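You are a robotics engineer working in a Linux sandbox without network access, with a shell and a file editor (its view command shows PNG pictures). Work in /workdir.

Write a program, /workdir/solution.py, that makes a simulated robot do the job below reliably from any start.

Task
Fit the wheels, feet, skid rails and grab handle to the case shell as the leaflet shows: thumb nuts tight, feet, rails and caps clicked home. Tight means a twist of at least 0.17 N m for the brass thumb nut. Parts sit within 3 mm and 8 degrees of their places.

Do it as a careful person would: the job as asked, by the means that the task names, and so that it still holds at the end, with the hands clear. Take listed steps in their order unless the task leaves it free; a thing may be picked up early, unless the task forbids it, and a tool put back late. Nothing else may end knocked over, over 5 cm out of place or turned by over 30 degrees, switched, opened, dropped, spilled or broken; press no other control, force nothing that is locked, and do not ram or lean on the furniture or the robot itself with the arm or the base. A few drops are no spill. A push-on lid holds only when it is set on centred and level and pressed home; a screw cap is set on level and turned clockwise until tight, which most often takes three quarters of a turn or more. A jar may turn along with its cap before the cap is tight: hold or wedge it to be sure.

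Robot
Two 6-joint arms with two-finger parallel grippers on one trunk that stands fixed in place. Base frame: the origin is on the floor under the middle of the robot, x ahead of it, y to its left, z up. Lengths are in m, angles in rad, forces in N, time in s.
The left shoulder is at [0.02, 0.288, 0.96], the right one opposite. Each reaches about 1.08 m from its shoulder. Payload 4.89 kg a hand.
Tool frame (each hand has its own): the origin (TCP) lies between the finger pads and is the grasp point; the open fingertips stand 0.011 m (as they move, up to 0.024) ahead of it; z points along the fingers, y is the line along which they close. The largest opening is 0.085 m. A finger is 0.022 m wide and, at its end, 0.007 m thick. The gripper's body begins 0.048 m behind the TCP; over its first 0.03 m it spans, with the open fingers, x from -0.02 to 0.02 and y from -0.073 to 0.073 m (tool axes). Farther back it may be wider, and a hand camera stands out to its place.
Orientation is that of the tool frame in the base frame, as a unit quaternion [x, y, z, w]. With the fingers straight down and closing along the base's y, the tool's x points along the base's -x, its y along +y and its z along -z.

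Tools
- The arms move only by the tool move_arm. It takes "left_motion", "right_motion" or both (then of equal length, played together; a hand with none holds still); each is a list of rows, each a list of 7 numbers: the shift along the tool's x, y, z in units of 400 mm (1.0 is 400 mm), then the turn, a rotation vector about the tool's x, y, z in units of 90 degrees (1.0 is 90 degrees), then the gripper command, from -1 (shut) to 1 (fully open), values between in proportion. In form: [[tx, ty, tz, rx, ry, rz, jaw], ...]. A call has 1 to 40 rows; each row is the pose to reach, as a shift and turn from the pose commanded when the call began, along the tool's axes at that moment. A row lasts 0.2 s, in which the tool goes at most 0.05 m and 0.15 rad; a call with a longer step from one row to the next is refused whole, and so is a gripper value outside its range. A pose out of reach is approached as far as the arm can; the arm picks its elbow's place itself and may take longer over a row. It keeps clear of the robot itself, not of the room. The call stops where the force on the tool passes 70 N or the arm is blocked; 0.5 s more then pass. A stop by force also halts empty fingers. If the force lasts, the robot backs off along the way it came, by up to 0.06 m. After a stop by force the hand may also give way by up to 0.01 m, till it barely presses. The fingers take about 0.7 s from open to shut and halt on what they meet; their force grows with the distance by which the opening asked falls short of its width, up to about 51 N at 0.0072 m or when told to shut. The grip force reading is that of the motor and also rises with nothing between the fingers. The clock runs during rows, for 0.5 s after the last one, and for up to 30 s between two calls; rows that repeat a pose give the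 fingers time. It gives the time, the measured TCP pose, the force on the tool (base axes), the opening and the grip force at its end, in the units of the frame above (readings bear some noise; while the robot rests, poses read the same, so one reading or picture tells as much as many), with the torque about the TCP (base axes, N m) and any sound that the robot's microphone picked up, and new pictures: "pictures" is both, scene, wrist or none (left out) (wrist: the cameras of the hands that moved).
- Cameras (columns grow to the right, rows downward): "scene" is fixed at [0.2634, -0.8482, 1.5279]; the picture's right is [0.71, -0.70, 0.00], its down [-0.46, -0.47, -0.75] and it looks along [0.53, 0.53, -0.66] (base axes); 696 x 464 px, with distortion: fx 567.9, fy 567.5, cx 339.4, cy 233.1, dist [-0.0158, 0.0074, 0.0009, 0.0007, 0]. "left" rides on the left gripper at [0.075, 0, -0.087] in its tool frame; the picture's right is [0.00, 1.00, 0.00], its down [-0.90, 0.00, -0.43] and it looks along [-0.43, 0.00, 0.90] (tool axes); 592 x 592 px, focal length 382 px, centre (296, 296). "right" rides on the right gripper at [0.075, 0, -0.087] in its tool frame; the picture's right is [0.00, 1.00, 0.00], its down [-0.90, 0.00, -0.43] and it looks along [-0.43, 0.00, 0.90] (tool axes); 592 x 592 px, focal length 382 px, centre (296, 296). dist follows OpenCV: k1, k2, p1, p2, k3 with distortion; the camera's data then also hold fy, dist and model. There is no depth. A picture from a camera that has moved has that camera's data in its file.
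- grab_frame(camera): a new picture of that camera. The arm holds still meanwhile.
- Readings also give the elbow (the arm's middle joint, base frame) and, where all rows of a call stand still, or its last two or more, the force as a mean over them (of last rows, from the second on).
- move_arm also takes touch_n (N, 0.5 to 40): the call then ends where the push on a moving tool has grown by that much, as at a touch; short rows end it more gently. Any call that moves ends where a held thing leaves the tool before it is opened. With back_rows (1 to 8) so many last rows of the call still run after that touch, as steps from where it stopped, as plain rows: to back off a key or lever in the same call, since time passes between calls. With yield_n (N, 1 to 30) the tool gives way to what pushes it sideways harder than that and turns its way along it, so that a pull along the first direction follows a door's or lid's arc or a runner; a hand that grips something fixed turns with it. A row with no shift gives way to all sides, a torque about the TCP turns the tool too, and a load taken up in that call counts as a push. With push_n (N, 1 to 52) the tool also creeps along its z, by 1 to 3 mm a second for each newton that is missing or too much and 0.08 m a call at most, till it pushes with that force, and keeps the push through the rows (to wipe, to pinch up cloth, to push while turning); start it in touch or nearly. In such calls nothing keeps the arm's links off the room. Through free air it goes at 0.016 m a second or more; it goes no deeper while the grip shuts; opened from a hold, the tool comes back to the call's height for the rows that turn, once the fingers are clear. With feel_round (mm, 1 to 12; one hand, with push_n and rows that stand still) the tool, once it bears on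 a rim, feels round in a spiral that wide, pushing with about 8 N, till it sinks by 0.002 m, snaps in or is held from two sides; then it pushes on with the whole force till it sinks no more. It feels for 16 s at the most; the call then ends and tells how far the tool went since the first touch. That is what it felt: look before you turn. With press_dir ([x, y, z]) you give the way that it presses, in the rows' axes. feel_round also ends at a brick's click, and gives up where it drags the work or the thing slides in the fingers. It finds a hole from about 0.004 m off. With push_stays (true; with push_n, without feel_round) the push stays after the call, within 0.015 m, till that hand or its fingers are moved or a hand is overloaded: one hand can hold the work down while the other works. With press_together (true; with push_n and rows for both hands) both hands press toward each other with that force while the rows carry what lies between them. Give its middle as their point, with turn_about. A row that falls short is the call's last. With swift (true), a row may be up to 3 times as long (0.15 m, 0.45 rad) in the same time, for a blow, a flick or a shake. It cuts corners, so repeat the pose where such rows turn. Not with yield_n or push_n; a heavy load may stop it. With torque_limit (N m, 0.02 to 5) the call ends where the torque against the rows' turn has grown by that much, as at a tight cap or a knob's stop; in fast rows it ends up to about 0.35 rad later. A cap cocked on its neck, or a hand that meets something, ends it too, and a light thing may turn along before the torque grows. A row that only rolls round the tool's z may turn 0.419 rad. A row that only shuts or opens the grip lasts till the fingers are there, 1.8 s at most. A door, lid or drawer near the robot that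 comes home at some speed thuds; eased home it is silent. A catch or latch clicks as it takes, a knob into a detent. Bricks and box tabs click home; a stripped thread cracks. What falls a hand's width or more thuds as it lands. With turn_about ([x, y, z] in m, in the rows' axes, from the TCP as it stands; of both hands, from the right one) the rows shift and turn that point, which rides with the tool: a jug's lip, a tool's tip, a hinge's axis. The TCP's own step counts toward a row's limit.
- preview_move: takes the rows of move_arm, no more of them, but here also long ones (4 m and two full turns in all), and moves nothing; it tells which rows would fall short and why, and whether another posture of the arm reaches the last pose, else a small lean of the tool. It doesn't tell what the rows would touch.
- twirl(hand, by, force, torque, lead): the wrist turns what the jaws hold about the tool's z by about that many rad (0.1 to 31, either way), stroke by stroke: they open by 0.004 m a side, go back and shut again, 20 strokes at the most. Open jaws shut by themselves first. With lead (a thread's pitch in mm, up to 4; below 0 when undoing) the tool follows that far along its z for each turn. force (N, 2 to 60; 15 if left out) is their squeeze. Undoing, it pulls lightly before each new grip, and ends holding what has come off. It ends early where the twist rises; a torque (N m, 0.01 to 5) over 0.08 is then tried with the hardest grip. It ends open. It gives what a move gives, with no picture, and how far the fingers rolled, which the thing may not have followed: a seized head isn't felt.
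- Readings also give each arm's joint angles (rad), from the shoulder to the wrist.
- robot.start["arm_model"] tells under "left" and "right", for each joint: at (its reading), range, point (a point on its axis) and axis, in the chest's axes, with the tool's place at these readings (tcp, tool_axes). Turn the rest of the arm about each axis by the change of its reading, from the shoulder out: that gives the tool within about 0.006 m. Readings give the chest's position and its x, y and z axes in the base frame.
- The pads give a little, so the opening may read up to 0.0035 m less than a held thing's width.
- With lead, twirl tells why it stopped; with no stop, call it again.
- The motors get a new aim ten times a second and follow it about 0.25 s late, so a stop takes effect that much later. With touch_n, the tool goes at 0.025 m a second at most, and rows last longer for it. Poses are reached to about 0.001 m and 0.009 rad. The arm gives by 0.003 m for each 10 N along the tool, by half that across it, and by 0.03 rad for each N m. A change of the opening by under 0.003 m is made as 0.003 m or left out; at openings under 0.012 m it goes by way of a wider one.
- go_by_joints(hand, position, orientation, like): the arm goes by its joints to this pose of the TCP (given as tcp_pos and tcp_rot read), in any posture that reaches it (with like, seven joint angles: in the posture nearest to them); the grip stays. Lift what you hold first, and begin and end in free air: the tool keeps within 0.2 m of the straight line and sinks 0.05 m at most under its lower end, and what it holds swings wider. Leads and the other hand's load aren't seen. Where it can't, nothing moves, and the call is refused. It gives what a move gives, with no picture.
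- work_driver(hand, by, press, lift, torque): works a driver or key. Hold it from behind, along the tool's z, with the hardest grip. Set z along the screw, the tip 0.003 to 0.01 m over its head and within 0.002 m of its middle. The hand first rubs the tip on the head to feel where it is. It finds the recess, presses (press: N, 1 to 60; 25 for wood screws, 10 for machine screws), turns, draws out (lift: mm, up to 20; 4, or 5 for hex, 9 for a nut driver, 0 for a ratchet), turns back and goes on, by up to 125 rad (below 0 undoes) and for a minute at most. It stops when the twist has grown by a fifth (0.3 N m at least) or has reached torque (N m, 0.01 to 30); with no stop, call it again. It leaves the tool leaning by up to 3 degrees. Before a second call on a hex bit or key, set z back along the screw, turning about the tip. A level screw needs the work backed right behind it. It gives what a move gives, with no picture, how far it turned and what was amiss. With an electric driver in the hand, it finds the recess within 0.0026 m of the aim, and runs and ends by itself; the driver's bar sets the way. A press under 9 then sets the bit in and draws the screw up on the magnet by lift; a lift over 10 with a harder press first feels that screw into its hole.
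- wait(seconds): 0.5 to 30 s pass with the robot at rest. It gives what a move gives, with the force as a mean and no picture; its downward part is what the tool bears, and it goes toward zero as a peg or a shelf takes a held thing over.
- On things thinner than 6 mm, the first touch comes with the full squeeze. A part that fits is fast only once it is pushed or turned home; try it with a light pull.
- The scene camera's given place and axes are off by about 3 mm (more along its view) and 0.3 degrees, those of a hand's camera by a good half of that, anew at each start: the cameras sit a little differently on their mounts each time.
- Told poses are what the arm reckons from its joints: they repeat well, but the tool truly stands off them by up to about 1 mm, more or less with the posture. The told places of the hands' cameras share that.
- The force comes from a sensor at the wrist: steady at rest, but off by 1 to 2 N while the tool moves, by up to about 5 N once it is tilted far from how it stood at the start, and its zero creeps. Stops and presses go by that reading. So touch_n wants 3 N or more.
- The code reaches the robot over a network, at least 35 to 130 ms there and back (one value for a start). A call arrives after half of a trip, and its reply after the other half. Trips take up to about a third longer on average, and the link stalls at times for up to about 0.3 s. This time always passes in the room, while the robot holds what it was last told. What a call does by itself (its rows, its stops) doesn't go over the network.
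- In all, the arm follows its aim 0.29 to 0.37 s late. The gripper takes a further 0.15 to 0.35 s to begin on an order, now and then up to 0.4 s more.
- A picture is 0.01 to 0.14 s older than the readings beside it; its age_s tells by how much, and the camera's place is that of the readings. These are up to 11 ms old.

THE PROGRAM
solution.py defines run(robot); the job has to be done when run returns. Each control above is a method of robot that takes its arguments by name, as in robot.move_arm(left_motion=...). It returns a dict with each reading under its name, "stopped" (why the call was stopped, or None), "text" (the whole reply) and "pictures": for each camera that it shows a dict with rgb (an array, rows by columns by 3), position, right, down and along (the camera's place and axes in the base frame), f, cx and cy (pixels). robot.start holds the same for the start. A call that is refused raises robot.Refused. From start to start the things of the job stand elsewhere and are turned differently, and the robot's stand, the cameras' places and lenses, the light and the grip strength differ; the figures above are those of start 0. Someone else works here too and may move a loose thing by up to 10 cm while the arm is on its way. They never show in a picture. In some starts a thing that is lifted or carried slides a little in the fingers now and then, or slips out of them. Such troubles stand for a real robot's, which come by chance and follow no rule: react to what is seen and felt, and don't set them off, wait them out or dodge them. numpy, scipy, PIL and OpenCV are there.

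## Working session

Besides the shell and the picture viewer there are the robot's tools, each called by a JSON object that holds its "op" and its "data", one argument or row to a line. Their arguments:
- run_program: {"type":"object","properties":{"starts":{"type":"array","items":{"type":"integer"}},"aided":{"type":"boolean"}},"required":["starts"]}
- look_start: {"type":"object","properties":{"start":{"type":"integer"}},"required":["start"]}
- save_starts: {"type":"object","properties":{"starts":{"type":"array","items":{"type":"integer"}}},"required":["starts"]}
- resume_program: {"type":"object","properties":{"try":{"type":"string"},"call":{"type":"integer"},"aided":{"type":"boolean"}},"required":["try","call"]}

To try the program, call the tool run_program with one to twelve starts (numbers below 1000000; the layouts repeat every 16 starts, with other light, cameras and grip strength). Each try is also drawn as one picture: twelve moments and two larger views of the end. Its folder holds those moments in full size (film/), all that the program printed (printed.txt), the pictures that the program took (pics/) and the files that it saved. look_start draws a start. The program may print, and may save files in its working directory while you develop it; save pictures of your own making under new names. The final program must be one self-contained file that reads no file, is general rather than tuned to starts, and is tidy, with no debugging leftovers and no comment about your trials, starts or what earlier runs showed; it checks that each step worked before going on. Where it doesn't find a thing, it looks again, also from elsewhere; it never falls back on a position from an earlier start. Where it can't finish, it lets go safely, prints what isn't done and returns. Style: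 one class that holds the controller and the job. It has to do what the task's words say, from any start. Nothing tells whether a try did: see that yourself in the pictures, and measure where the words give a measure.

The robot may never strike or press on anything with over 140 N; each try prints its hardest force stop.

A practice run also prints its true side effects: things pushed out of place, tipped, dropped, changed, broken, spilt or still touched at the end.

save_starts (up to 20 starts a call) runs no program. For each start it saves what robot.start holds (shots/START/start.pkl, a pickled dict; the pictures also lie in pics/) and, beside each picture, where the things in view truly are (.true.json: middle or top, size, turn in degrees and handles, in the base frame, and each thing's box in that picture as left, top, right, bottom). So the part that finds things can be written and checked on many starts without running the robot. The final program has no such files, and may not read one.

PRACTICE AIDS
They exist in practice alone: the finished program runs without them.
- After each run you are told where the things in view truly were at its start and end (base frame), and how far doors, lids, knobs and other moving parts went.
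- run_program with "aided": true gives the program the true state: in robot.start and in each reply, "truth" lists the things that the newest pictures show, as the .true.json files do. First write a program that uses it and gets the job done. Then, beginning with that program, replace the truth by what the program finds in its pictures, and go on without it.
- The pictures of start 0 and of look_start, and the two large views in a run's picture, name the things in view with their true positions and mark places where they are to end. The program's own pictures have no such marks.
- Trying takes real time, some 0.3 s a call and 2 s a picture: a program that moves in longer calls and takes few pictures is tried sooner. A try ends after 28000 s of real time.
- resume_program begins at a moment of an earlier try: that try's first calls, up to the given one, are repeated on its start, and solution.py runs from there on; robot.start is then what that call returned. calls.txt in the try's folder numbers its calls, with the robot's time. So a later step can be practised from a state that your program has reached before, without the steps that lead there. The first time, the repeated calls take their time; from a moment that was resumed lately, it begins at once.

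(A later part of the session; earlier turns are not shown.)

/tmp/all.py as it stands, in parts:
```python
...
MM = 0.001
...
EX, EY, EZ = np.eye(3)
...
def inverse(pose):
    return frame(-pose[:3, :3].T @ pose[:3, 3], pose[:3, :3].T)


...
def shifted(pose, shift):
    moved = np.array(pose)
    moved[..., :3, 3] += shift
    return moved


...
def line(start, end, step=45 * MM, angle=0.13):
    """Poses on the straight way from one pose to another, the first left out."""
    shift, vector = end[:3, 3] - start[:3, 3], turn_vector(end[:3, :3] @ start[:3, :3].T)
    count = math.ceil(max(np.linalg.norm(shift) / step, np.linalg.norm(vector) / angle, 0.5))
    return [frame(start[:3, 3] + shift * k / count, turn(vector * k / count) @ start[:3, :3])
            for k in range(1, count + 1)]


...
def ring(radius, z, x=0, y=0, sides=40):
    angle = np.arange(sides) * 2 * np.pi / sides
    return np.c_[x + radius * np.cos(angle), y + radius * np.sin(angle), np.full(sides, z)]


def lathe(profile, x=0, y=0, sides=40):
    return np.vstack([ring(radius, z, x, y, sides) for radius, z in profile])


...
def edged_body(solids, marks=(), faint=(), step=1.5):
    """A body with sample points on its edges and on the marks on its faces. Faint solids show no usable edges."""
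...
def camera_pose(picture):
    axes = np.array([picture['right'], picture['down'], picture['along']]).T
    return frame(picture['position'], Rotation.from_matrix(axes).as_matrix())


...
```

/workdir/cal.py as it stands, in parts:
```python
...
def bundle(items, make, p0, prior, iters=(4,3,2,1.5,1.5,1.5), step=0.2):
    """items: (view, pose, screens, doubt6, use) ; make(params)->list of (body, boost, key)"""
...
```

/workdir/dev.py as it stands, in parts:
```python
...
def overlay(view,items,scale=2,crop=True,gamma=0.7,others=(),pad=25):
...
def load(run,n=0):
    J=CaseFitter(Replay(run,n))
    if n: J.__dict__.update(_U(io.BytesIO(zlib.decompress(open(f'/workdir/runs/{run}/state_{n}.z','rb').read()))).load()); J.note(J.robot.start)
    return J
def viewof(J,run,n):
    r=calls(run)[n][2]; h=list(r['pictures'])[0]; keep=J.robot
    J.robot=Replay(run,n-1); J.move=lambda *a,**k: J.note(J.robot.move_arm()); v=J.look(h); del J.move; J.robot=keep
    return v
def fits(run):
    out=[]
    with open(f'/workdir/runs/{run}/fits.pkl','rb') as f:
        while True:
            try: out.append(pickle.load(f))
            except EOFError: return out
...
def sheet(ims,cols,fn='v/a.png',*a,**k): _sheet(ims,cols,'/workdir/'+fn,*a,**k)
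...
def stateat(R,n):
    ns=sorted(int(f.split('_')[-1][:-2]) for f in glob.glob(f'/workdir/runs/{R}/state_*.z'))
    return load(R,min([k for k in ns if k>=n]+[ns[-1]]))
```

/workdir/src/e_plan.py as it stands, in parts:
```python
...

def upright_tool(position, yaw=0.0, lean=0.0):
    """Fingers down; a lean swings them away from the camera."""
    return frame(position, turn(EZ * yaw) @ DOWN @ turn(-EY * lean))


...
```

View /workdir/v/a.png

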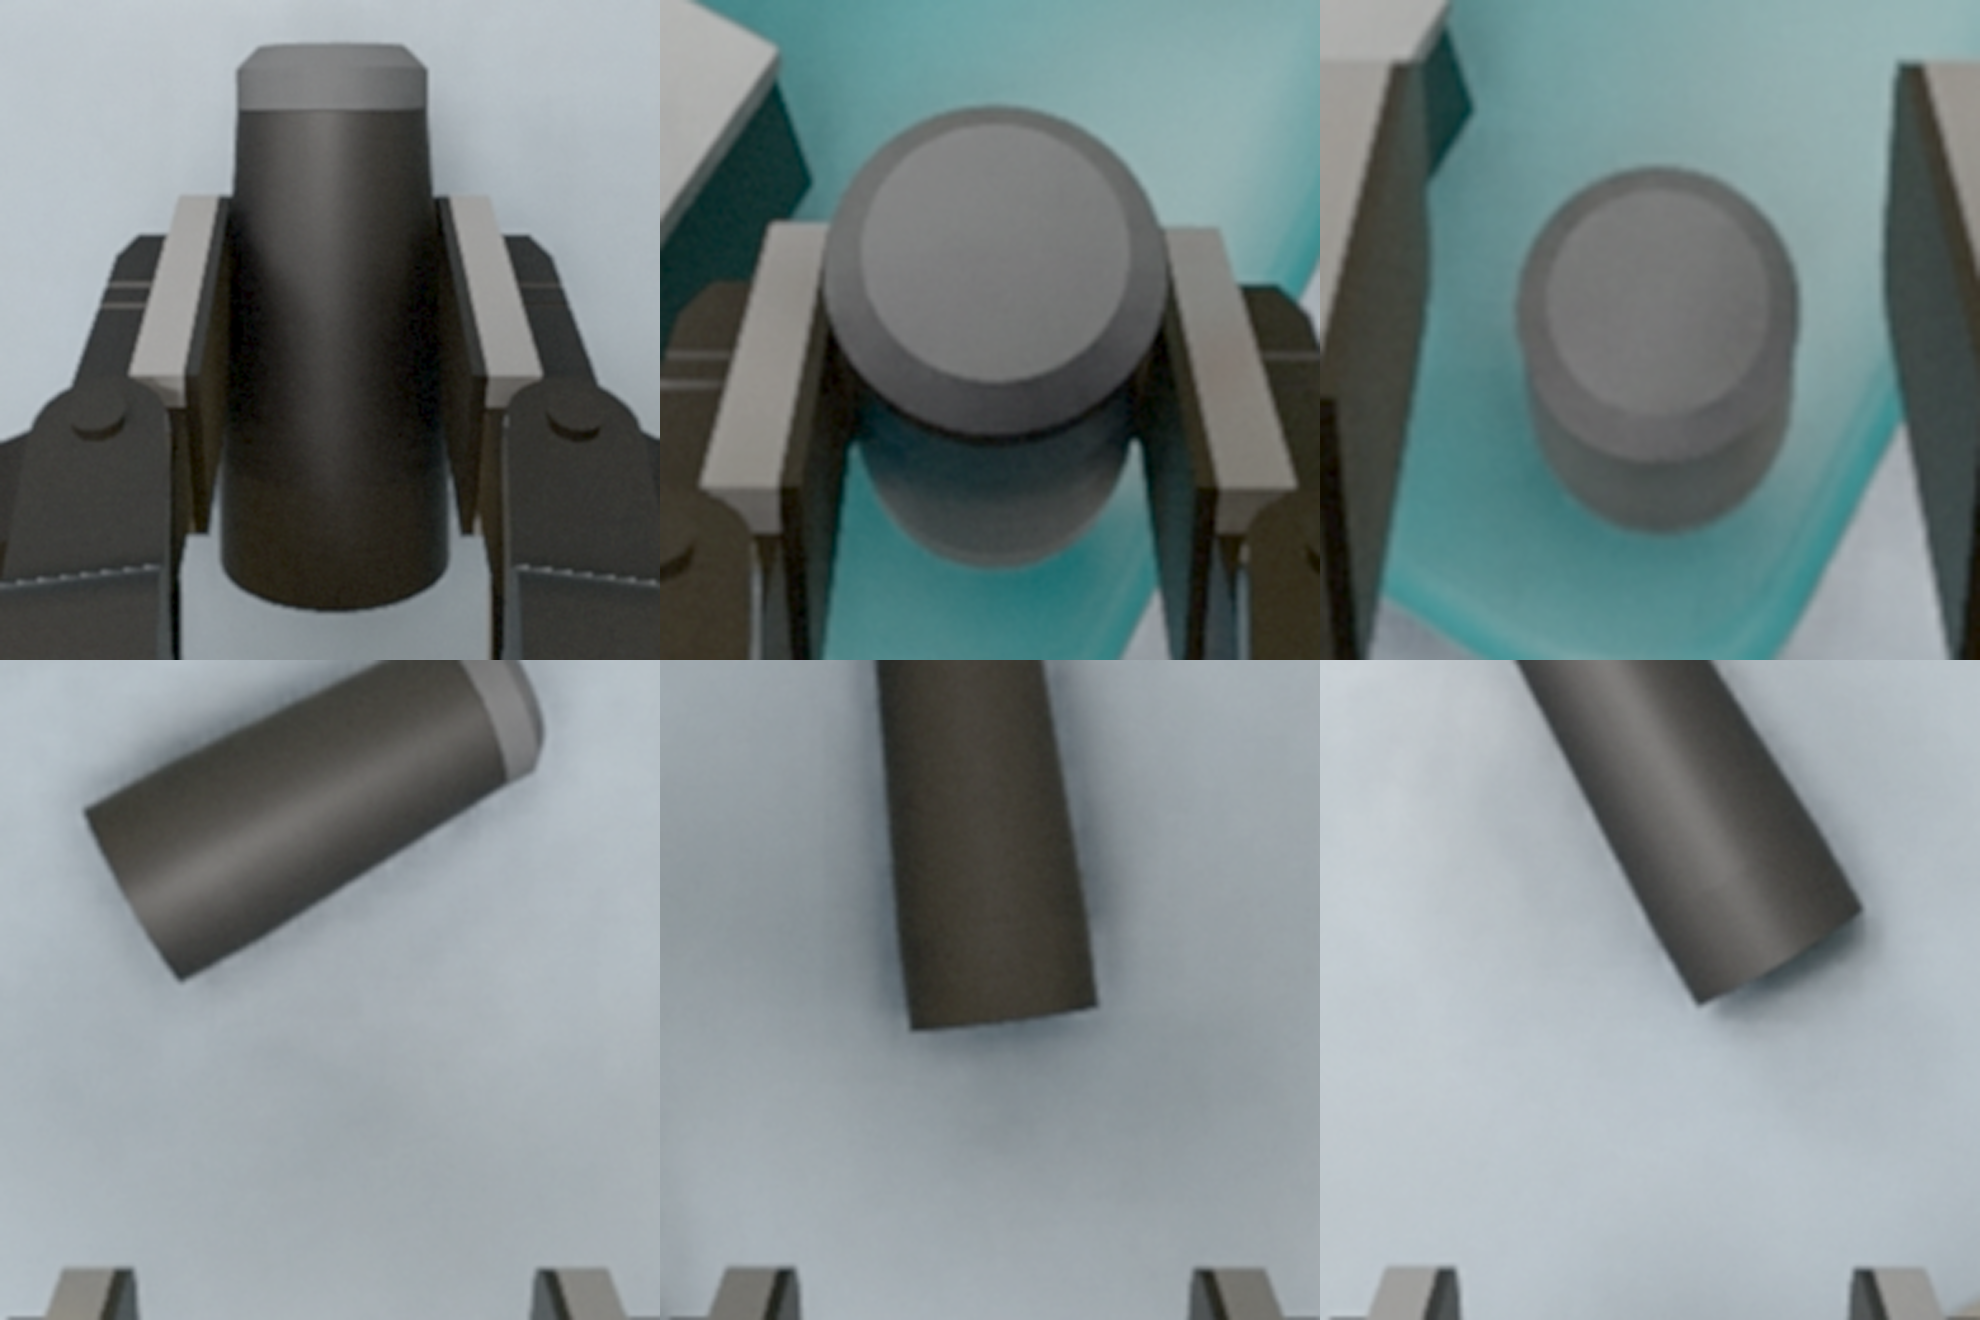

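```bash
cd /workdir && python - <<'E'
import json
for t in json.load(open('shots/3/pics/000_scene.true.json'))['things']:
    print(t['name'],t['size'],t['foot_top_z'],t['tilt'])
E
cat > t.py <<'E'
from cal import *
R='018_start19'
items=[]
for n,tag,nm,h,W,pose,start,cam in fits(R):
    if nm=='foot' and n in (113,131,142,161,180,199,134,137,118,120,130):
        J=stateat(R,n); v=viewof(J,R,n)
        if n in (118,120,130): pose=shifted(pose,-EZ*(3.8 if n<130 else 5.5)*MM)
        items.append((v,pose,[],(3,3,1.0,2,2,2) if n in (118,120,130,137) else (3,3,0.6,0.3,0.3,2),lambda k:True))
def make(p):
    return [(edged_body([lathe([(p['r0'],0),(p['r0'],p['z1']),(p['r2'],p['z2']),(p['r2'],p['z3']),(p['r4'],66)])],[(ring(p['r2']+0.02,p['z2']),EZ*0)][:0],step=1),1.5,'f')]
p,poses=bundle(items,make,dict(r0=15,z1=14,r2=12.5,z2=58.3,z3=63,r4=9.5),dict(z1=3,z2=0.5),iters=(6,5,4,3,2,1.5,1.5,1.5))
b=make(p)[0][0]
sheet([overlay(it[0],[(b,q)],3,pad=10) for it,q in zip(items,poses)],6,gamma=1)
for it,q in zip(items,poses): print((q[:3,3]-it[1][:3,3])*1000)
E
python t.py
```

```text
teal case shell [0.34, 0.204, 0.091] [0.74, 0.83] 0
black wheel housing [0.04, 0.132, 0.039] [0.74, 0.779] 0
orange case wheel [0.064, 0.064, 0.038] [0.746, 0.814] 90
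grey axle keeper [0.04, 0.132, 0.005] [0.757, 0.762] 0
black wheel housing [0.04, 0.132, 0.039] [0.74, 0.779] 0
orange case wheel [0.064, 0.064, 0.038] [0.746, 0.814] 90
grey axle keeper [0.04, 0.132, 0.005] [0.757, 0.762] 0
black grab handle [0.134, 0.024, 0.034] [0.74, 0.774] 0
black case foot [0.03, 0.03, 0.066] [0.737, 0.771] 93
grey skid rail [0.016, 0.12, 0.016] [0.74, 0.756] 0
red handle cap [0.018, 0.018, 0.015] [0.74, 0.755] 0
black case foot [0.03, 0.03, 0.066] [0.737, 0.771] 93
grey skid rail [0.016, 0.12, 0.016] [0.74, 0.756] 0
red handle cap [0.018, 0.018, 0.015] [0.74, 0.755] 0
brass thumb nut [0.025, 0.024, 0.012] [0.74, 0.752] 0
brass thumb nut [0.025, 0.024, 0.012] [0.74, 0.752] 0
r0=14.86±0.03  z1=11.92±0.84  r2=12.25±0.03  z2=58.30±0.50  z3=63.17±0.05  r4=9.43±0.03
twist mean [-0.02 -0.    0.62  1.88  1.35  0.53] sd [0.02 0.13 0.58 8.8  2.07 1.79]
[0.03 0.04 0.13]
[-0.01  0.12  1.4 ]
[-0.04  0.26  1.34]
[-0.02  0.11  1.88]
[-0.05  0.08  0.29]
[-0.01  0.02  0.2 ]
[ 0.02 -0.12  0.36]
[-0.03 -0.13  0.24]
[-0.02 -0.12  0.24]
[-0.04 -0.14  0.34]
[-0.03 -0.17  0.44]
```

View /workdir/v/a.png

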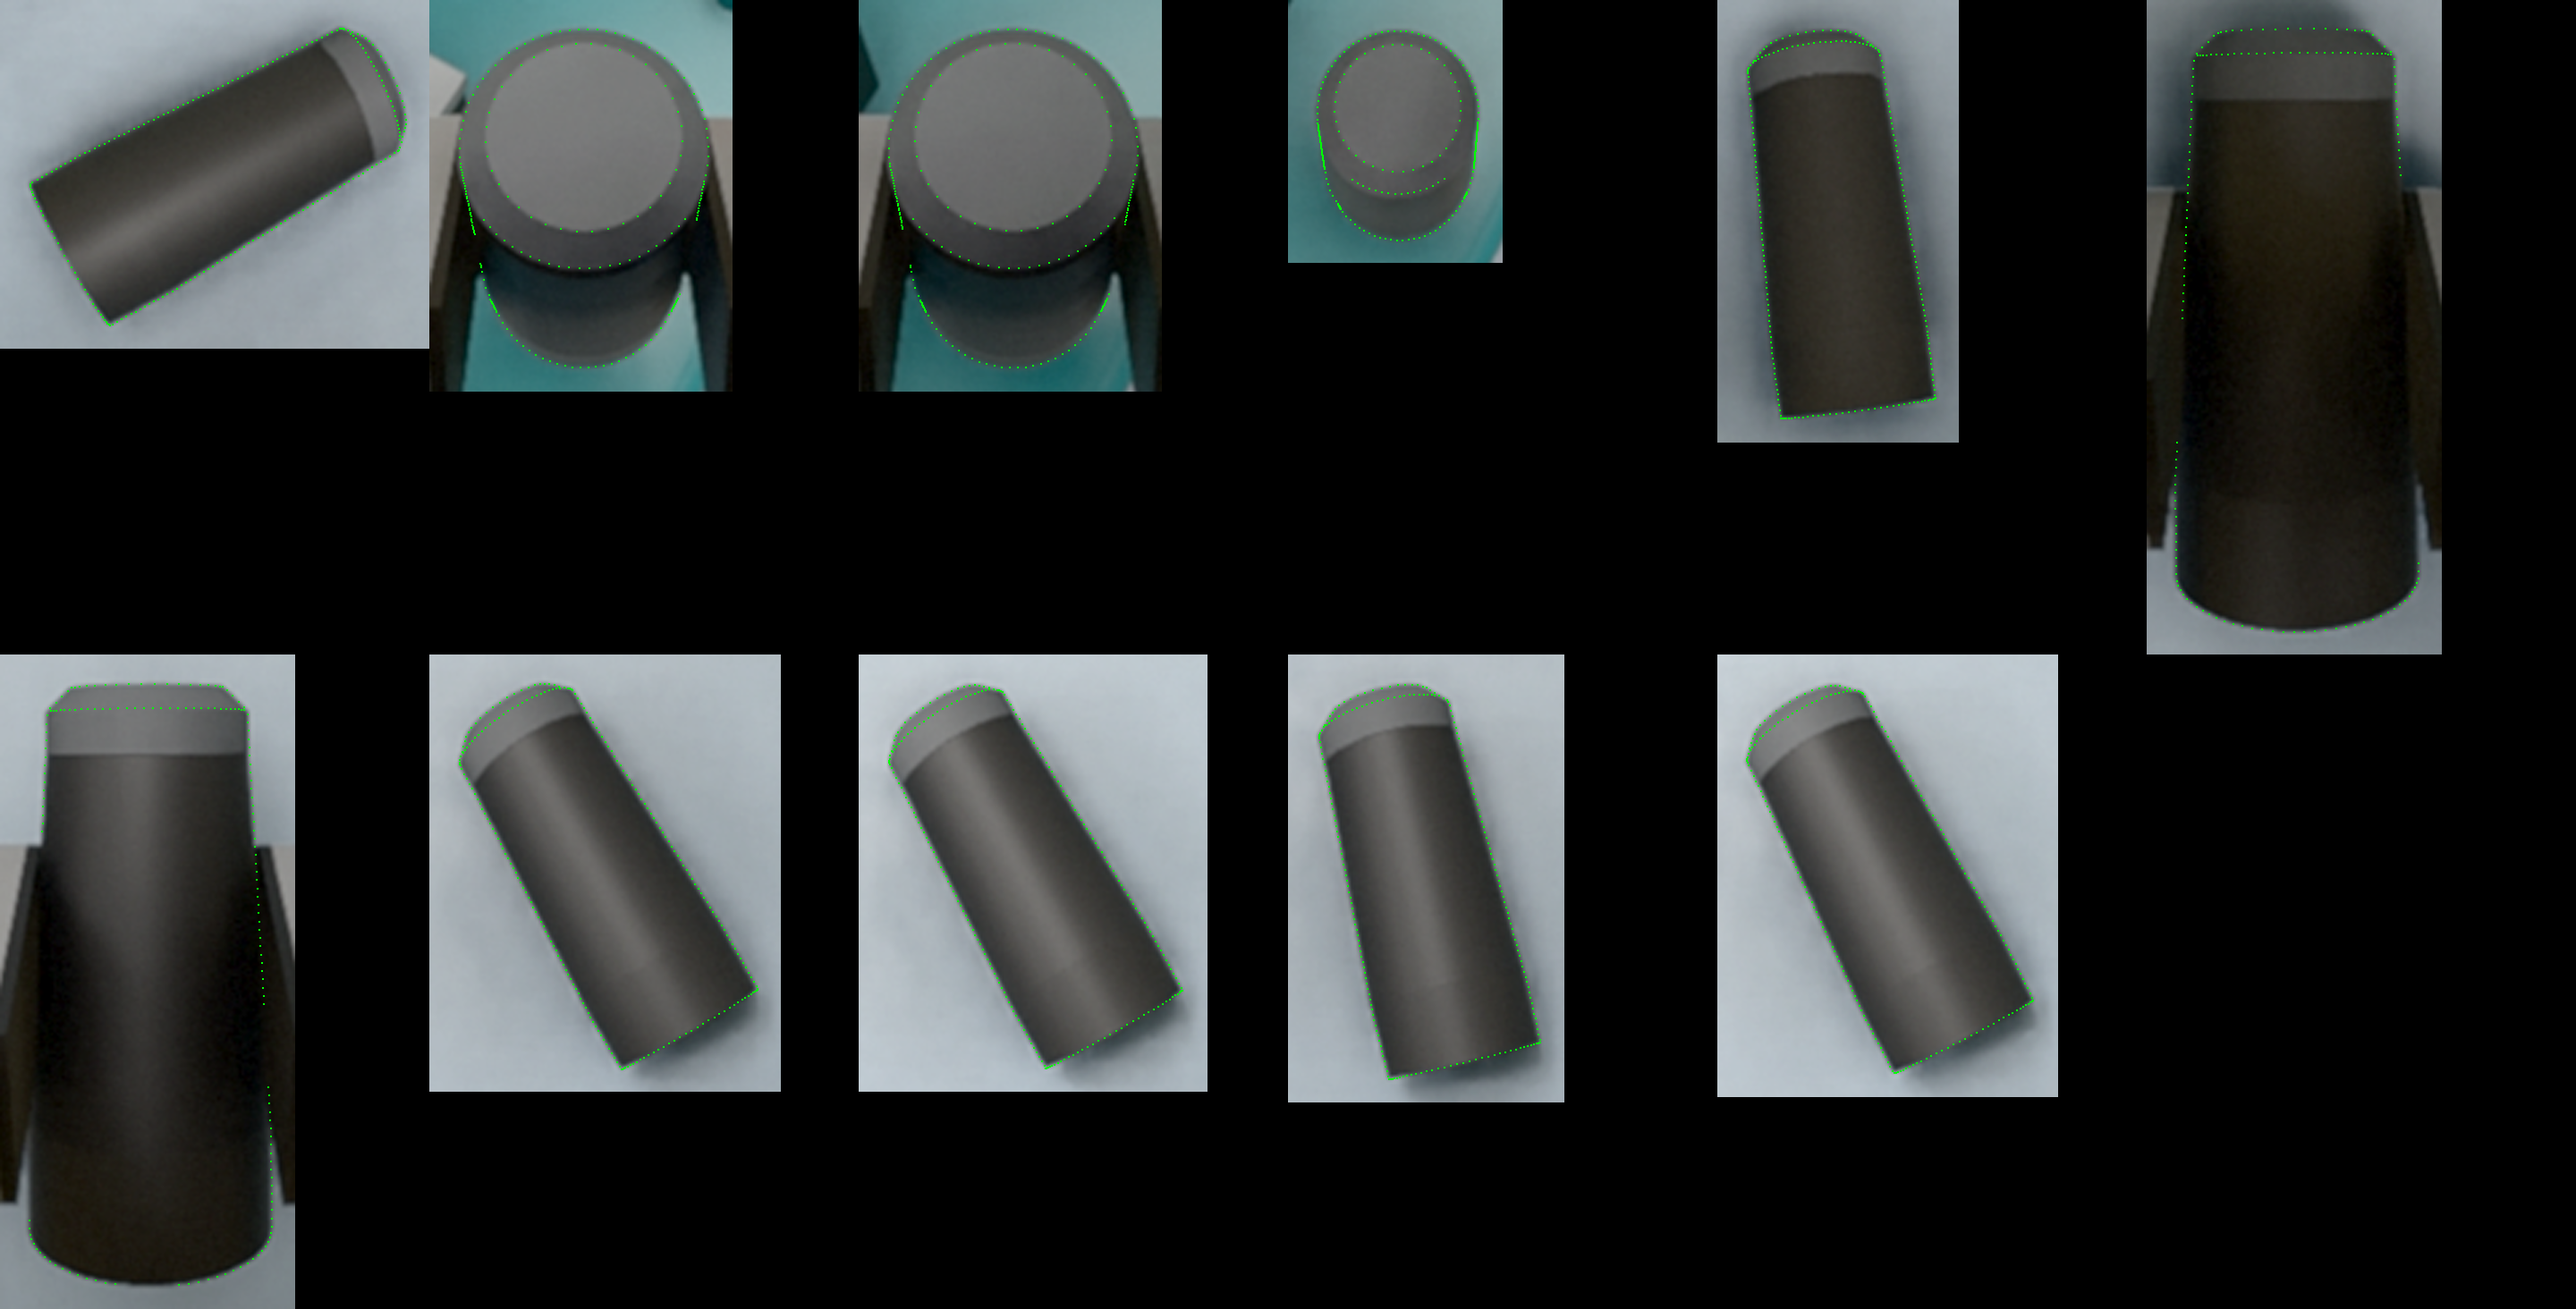

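```bash
cd /workdir && cat > t.py <<'E'
from cal import *
R='018_start19'
items=[]
for n,tag,nm,h,W,pose,start,cam in fits(R):
    if nm=='foot' and n in (113,131,142,134,137,118,120,130):
        J=stateat(R,n); v=viewof(J,R,n)
        if n in (118,120,130): pose=shifted(pose,-EZ*(3.8 if n<130 else 5.5)*MM)
        items.append((v,pose,[],(3,3,.1,2,2,2) if n in (118,120,130) else (3,3,0.6,0.3,0.3,2),lambda k:True))
def make(p):
    return [(edged_body([lathe([(p['r0'],0),(p['r0'],p['z1']),(p['r2'],p['z2']),(p['r2'],p['z3']),(p['r4'],66)])],[],step=1),1.5,'f')]
p,poses=bundle(items,make,dict(r0=15,z1=14,r2=12.5,z2=58.3,z3=63,r4=9.5),dict(z1=3,z2=0.5),iters=(6,5,4,3,2,1.5,1.5,1.5))
# floor maps
def floor(v,z=0.0,C=0.005):
    ground=np.array([[0,-C,2.0],[-C,0,2.0],[0,0,z],[0,0,1]]); lens=np.array([[v.f,0,v.centre[0]],[0,v.f,v.centre[1]],[0,0,1]])
    im=cv2.warpPerspective(v.rgb,lens@inverse(v.pose)[:3]@ground,(800,600),flags=cv2.INTER_LINEAR|cv2.WARP_INVERSE_MAP)
    yy,xx=np.mgrid[:600,:800]; P=np.stack([2-C*yy,2-C*xx,0*xx+z],-1); im[((P-v.pose[:3,3])@v.pose[:3,2])<0.05]=0
    for y in np.arange(-1.5,1.6,0.5): cv2.line(im,(int((2-y)/C),0),(int((2-y)/C),599),(255,0,0),1); cv2.putText(im,str(y),(int((2-y)/C),590),0,0.5,(255,255,0),1)
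    for x in np.arange(-.5,1.6,0.5): cv2.line(im,(0,int((2-x)/C)),(799,int((2-x)/C)),(255,0,0),1); cv2.putText(im,str(x),(0,int((2-x)/C)),0,0.5,(255,255,0),1)
    return im
ims=[floor(viewof(J,R,n)) for n in (207,120)]
for s in (0,1,2,7):
    st=pickle.load(open(f'/workdir/shots/{s}/start.pkl','rb')); c=st['pictures']['scene']
    ims.append(floor(Record(rgb=c['rgb'],f=c['f'],centre=np.array([c['cx'],c['cy']]),pose=camera_pose(c))))
sheet(ims,3,gamma=1,scale=0.8)
for s in range(16):
    st=pickle.load(open(f'/workdir/shots/{s}/start.pkl','rb')); print(s,st['pictures']['scene']['position'],end=' ')
E
python t.py
```

```text
r0=14.91±0.03  z1=10.90±1.00  r2=12.37±0.02  z2=58.30±0.50  z3=63.20±0.05  r4=9.56±0.02
twist mean [0.   0.   0.02 4.86 2.36 0.82] sd [0.04 0.1  0.04 8.95 2.87 1.5 ]
0 [ 0.26 -0.85  1.53] 1 [-0.1   0.57  1.22] 2 [ 0.4  -0.61  1.71] 3 [ 0.15 -0.73  1.44] 4 [ 0.34 -0.29  2.21] 5 [ 0.51 -0.77  1.56] 6 [0.14 0.61 1.43] 7 [ 0.46 -0.64  1.78] 8 [ 0.56 -0.33  1.91] 9 [ 0.64 -0.68  1.72] 10 [ 0.54 -0.18  1.91] 11 [0.34 0.58 2.05] 12 [0.25 0.67 2.06] 13 [ 0.5  -0.49  2.14] 14 [0.2  0.87 1.21] 15 [ 0.64 -0.77  1.57] 
```

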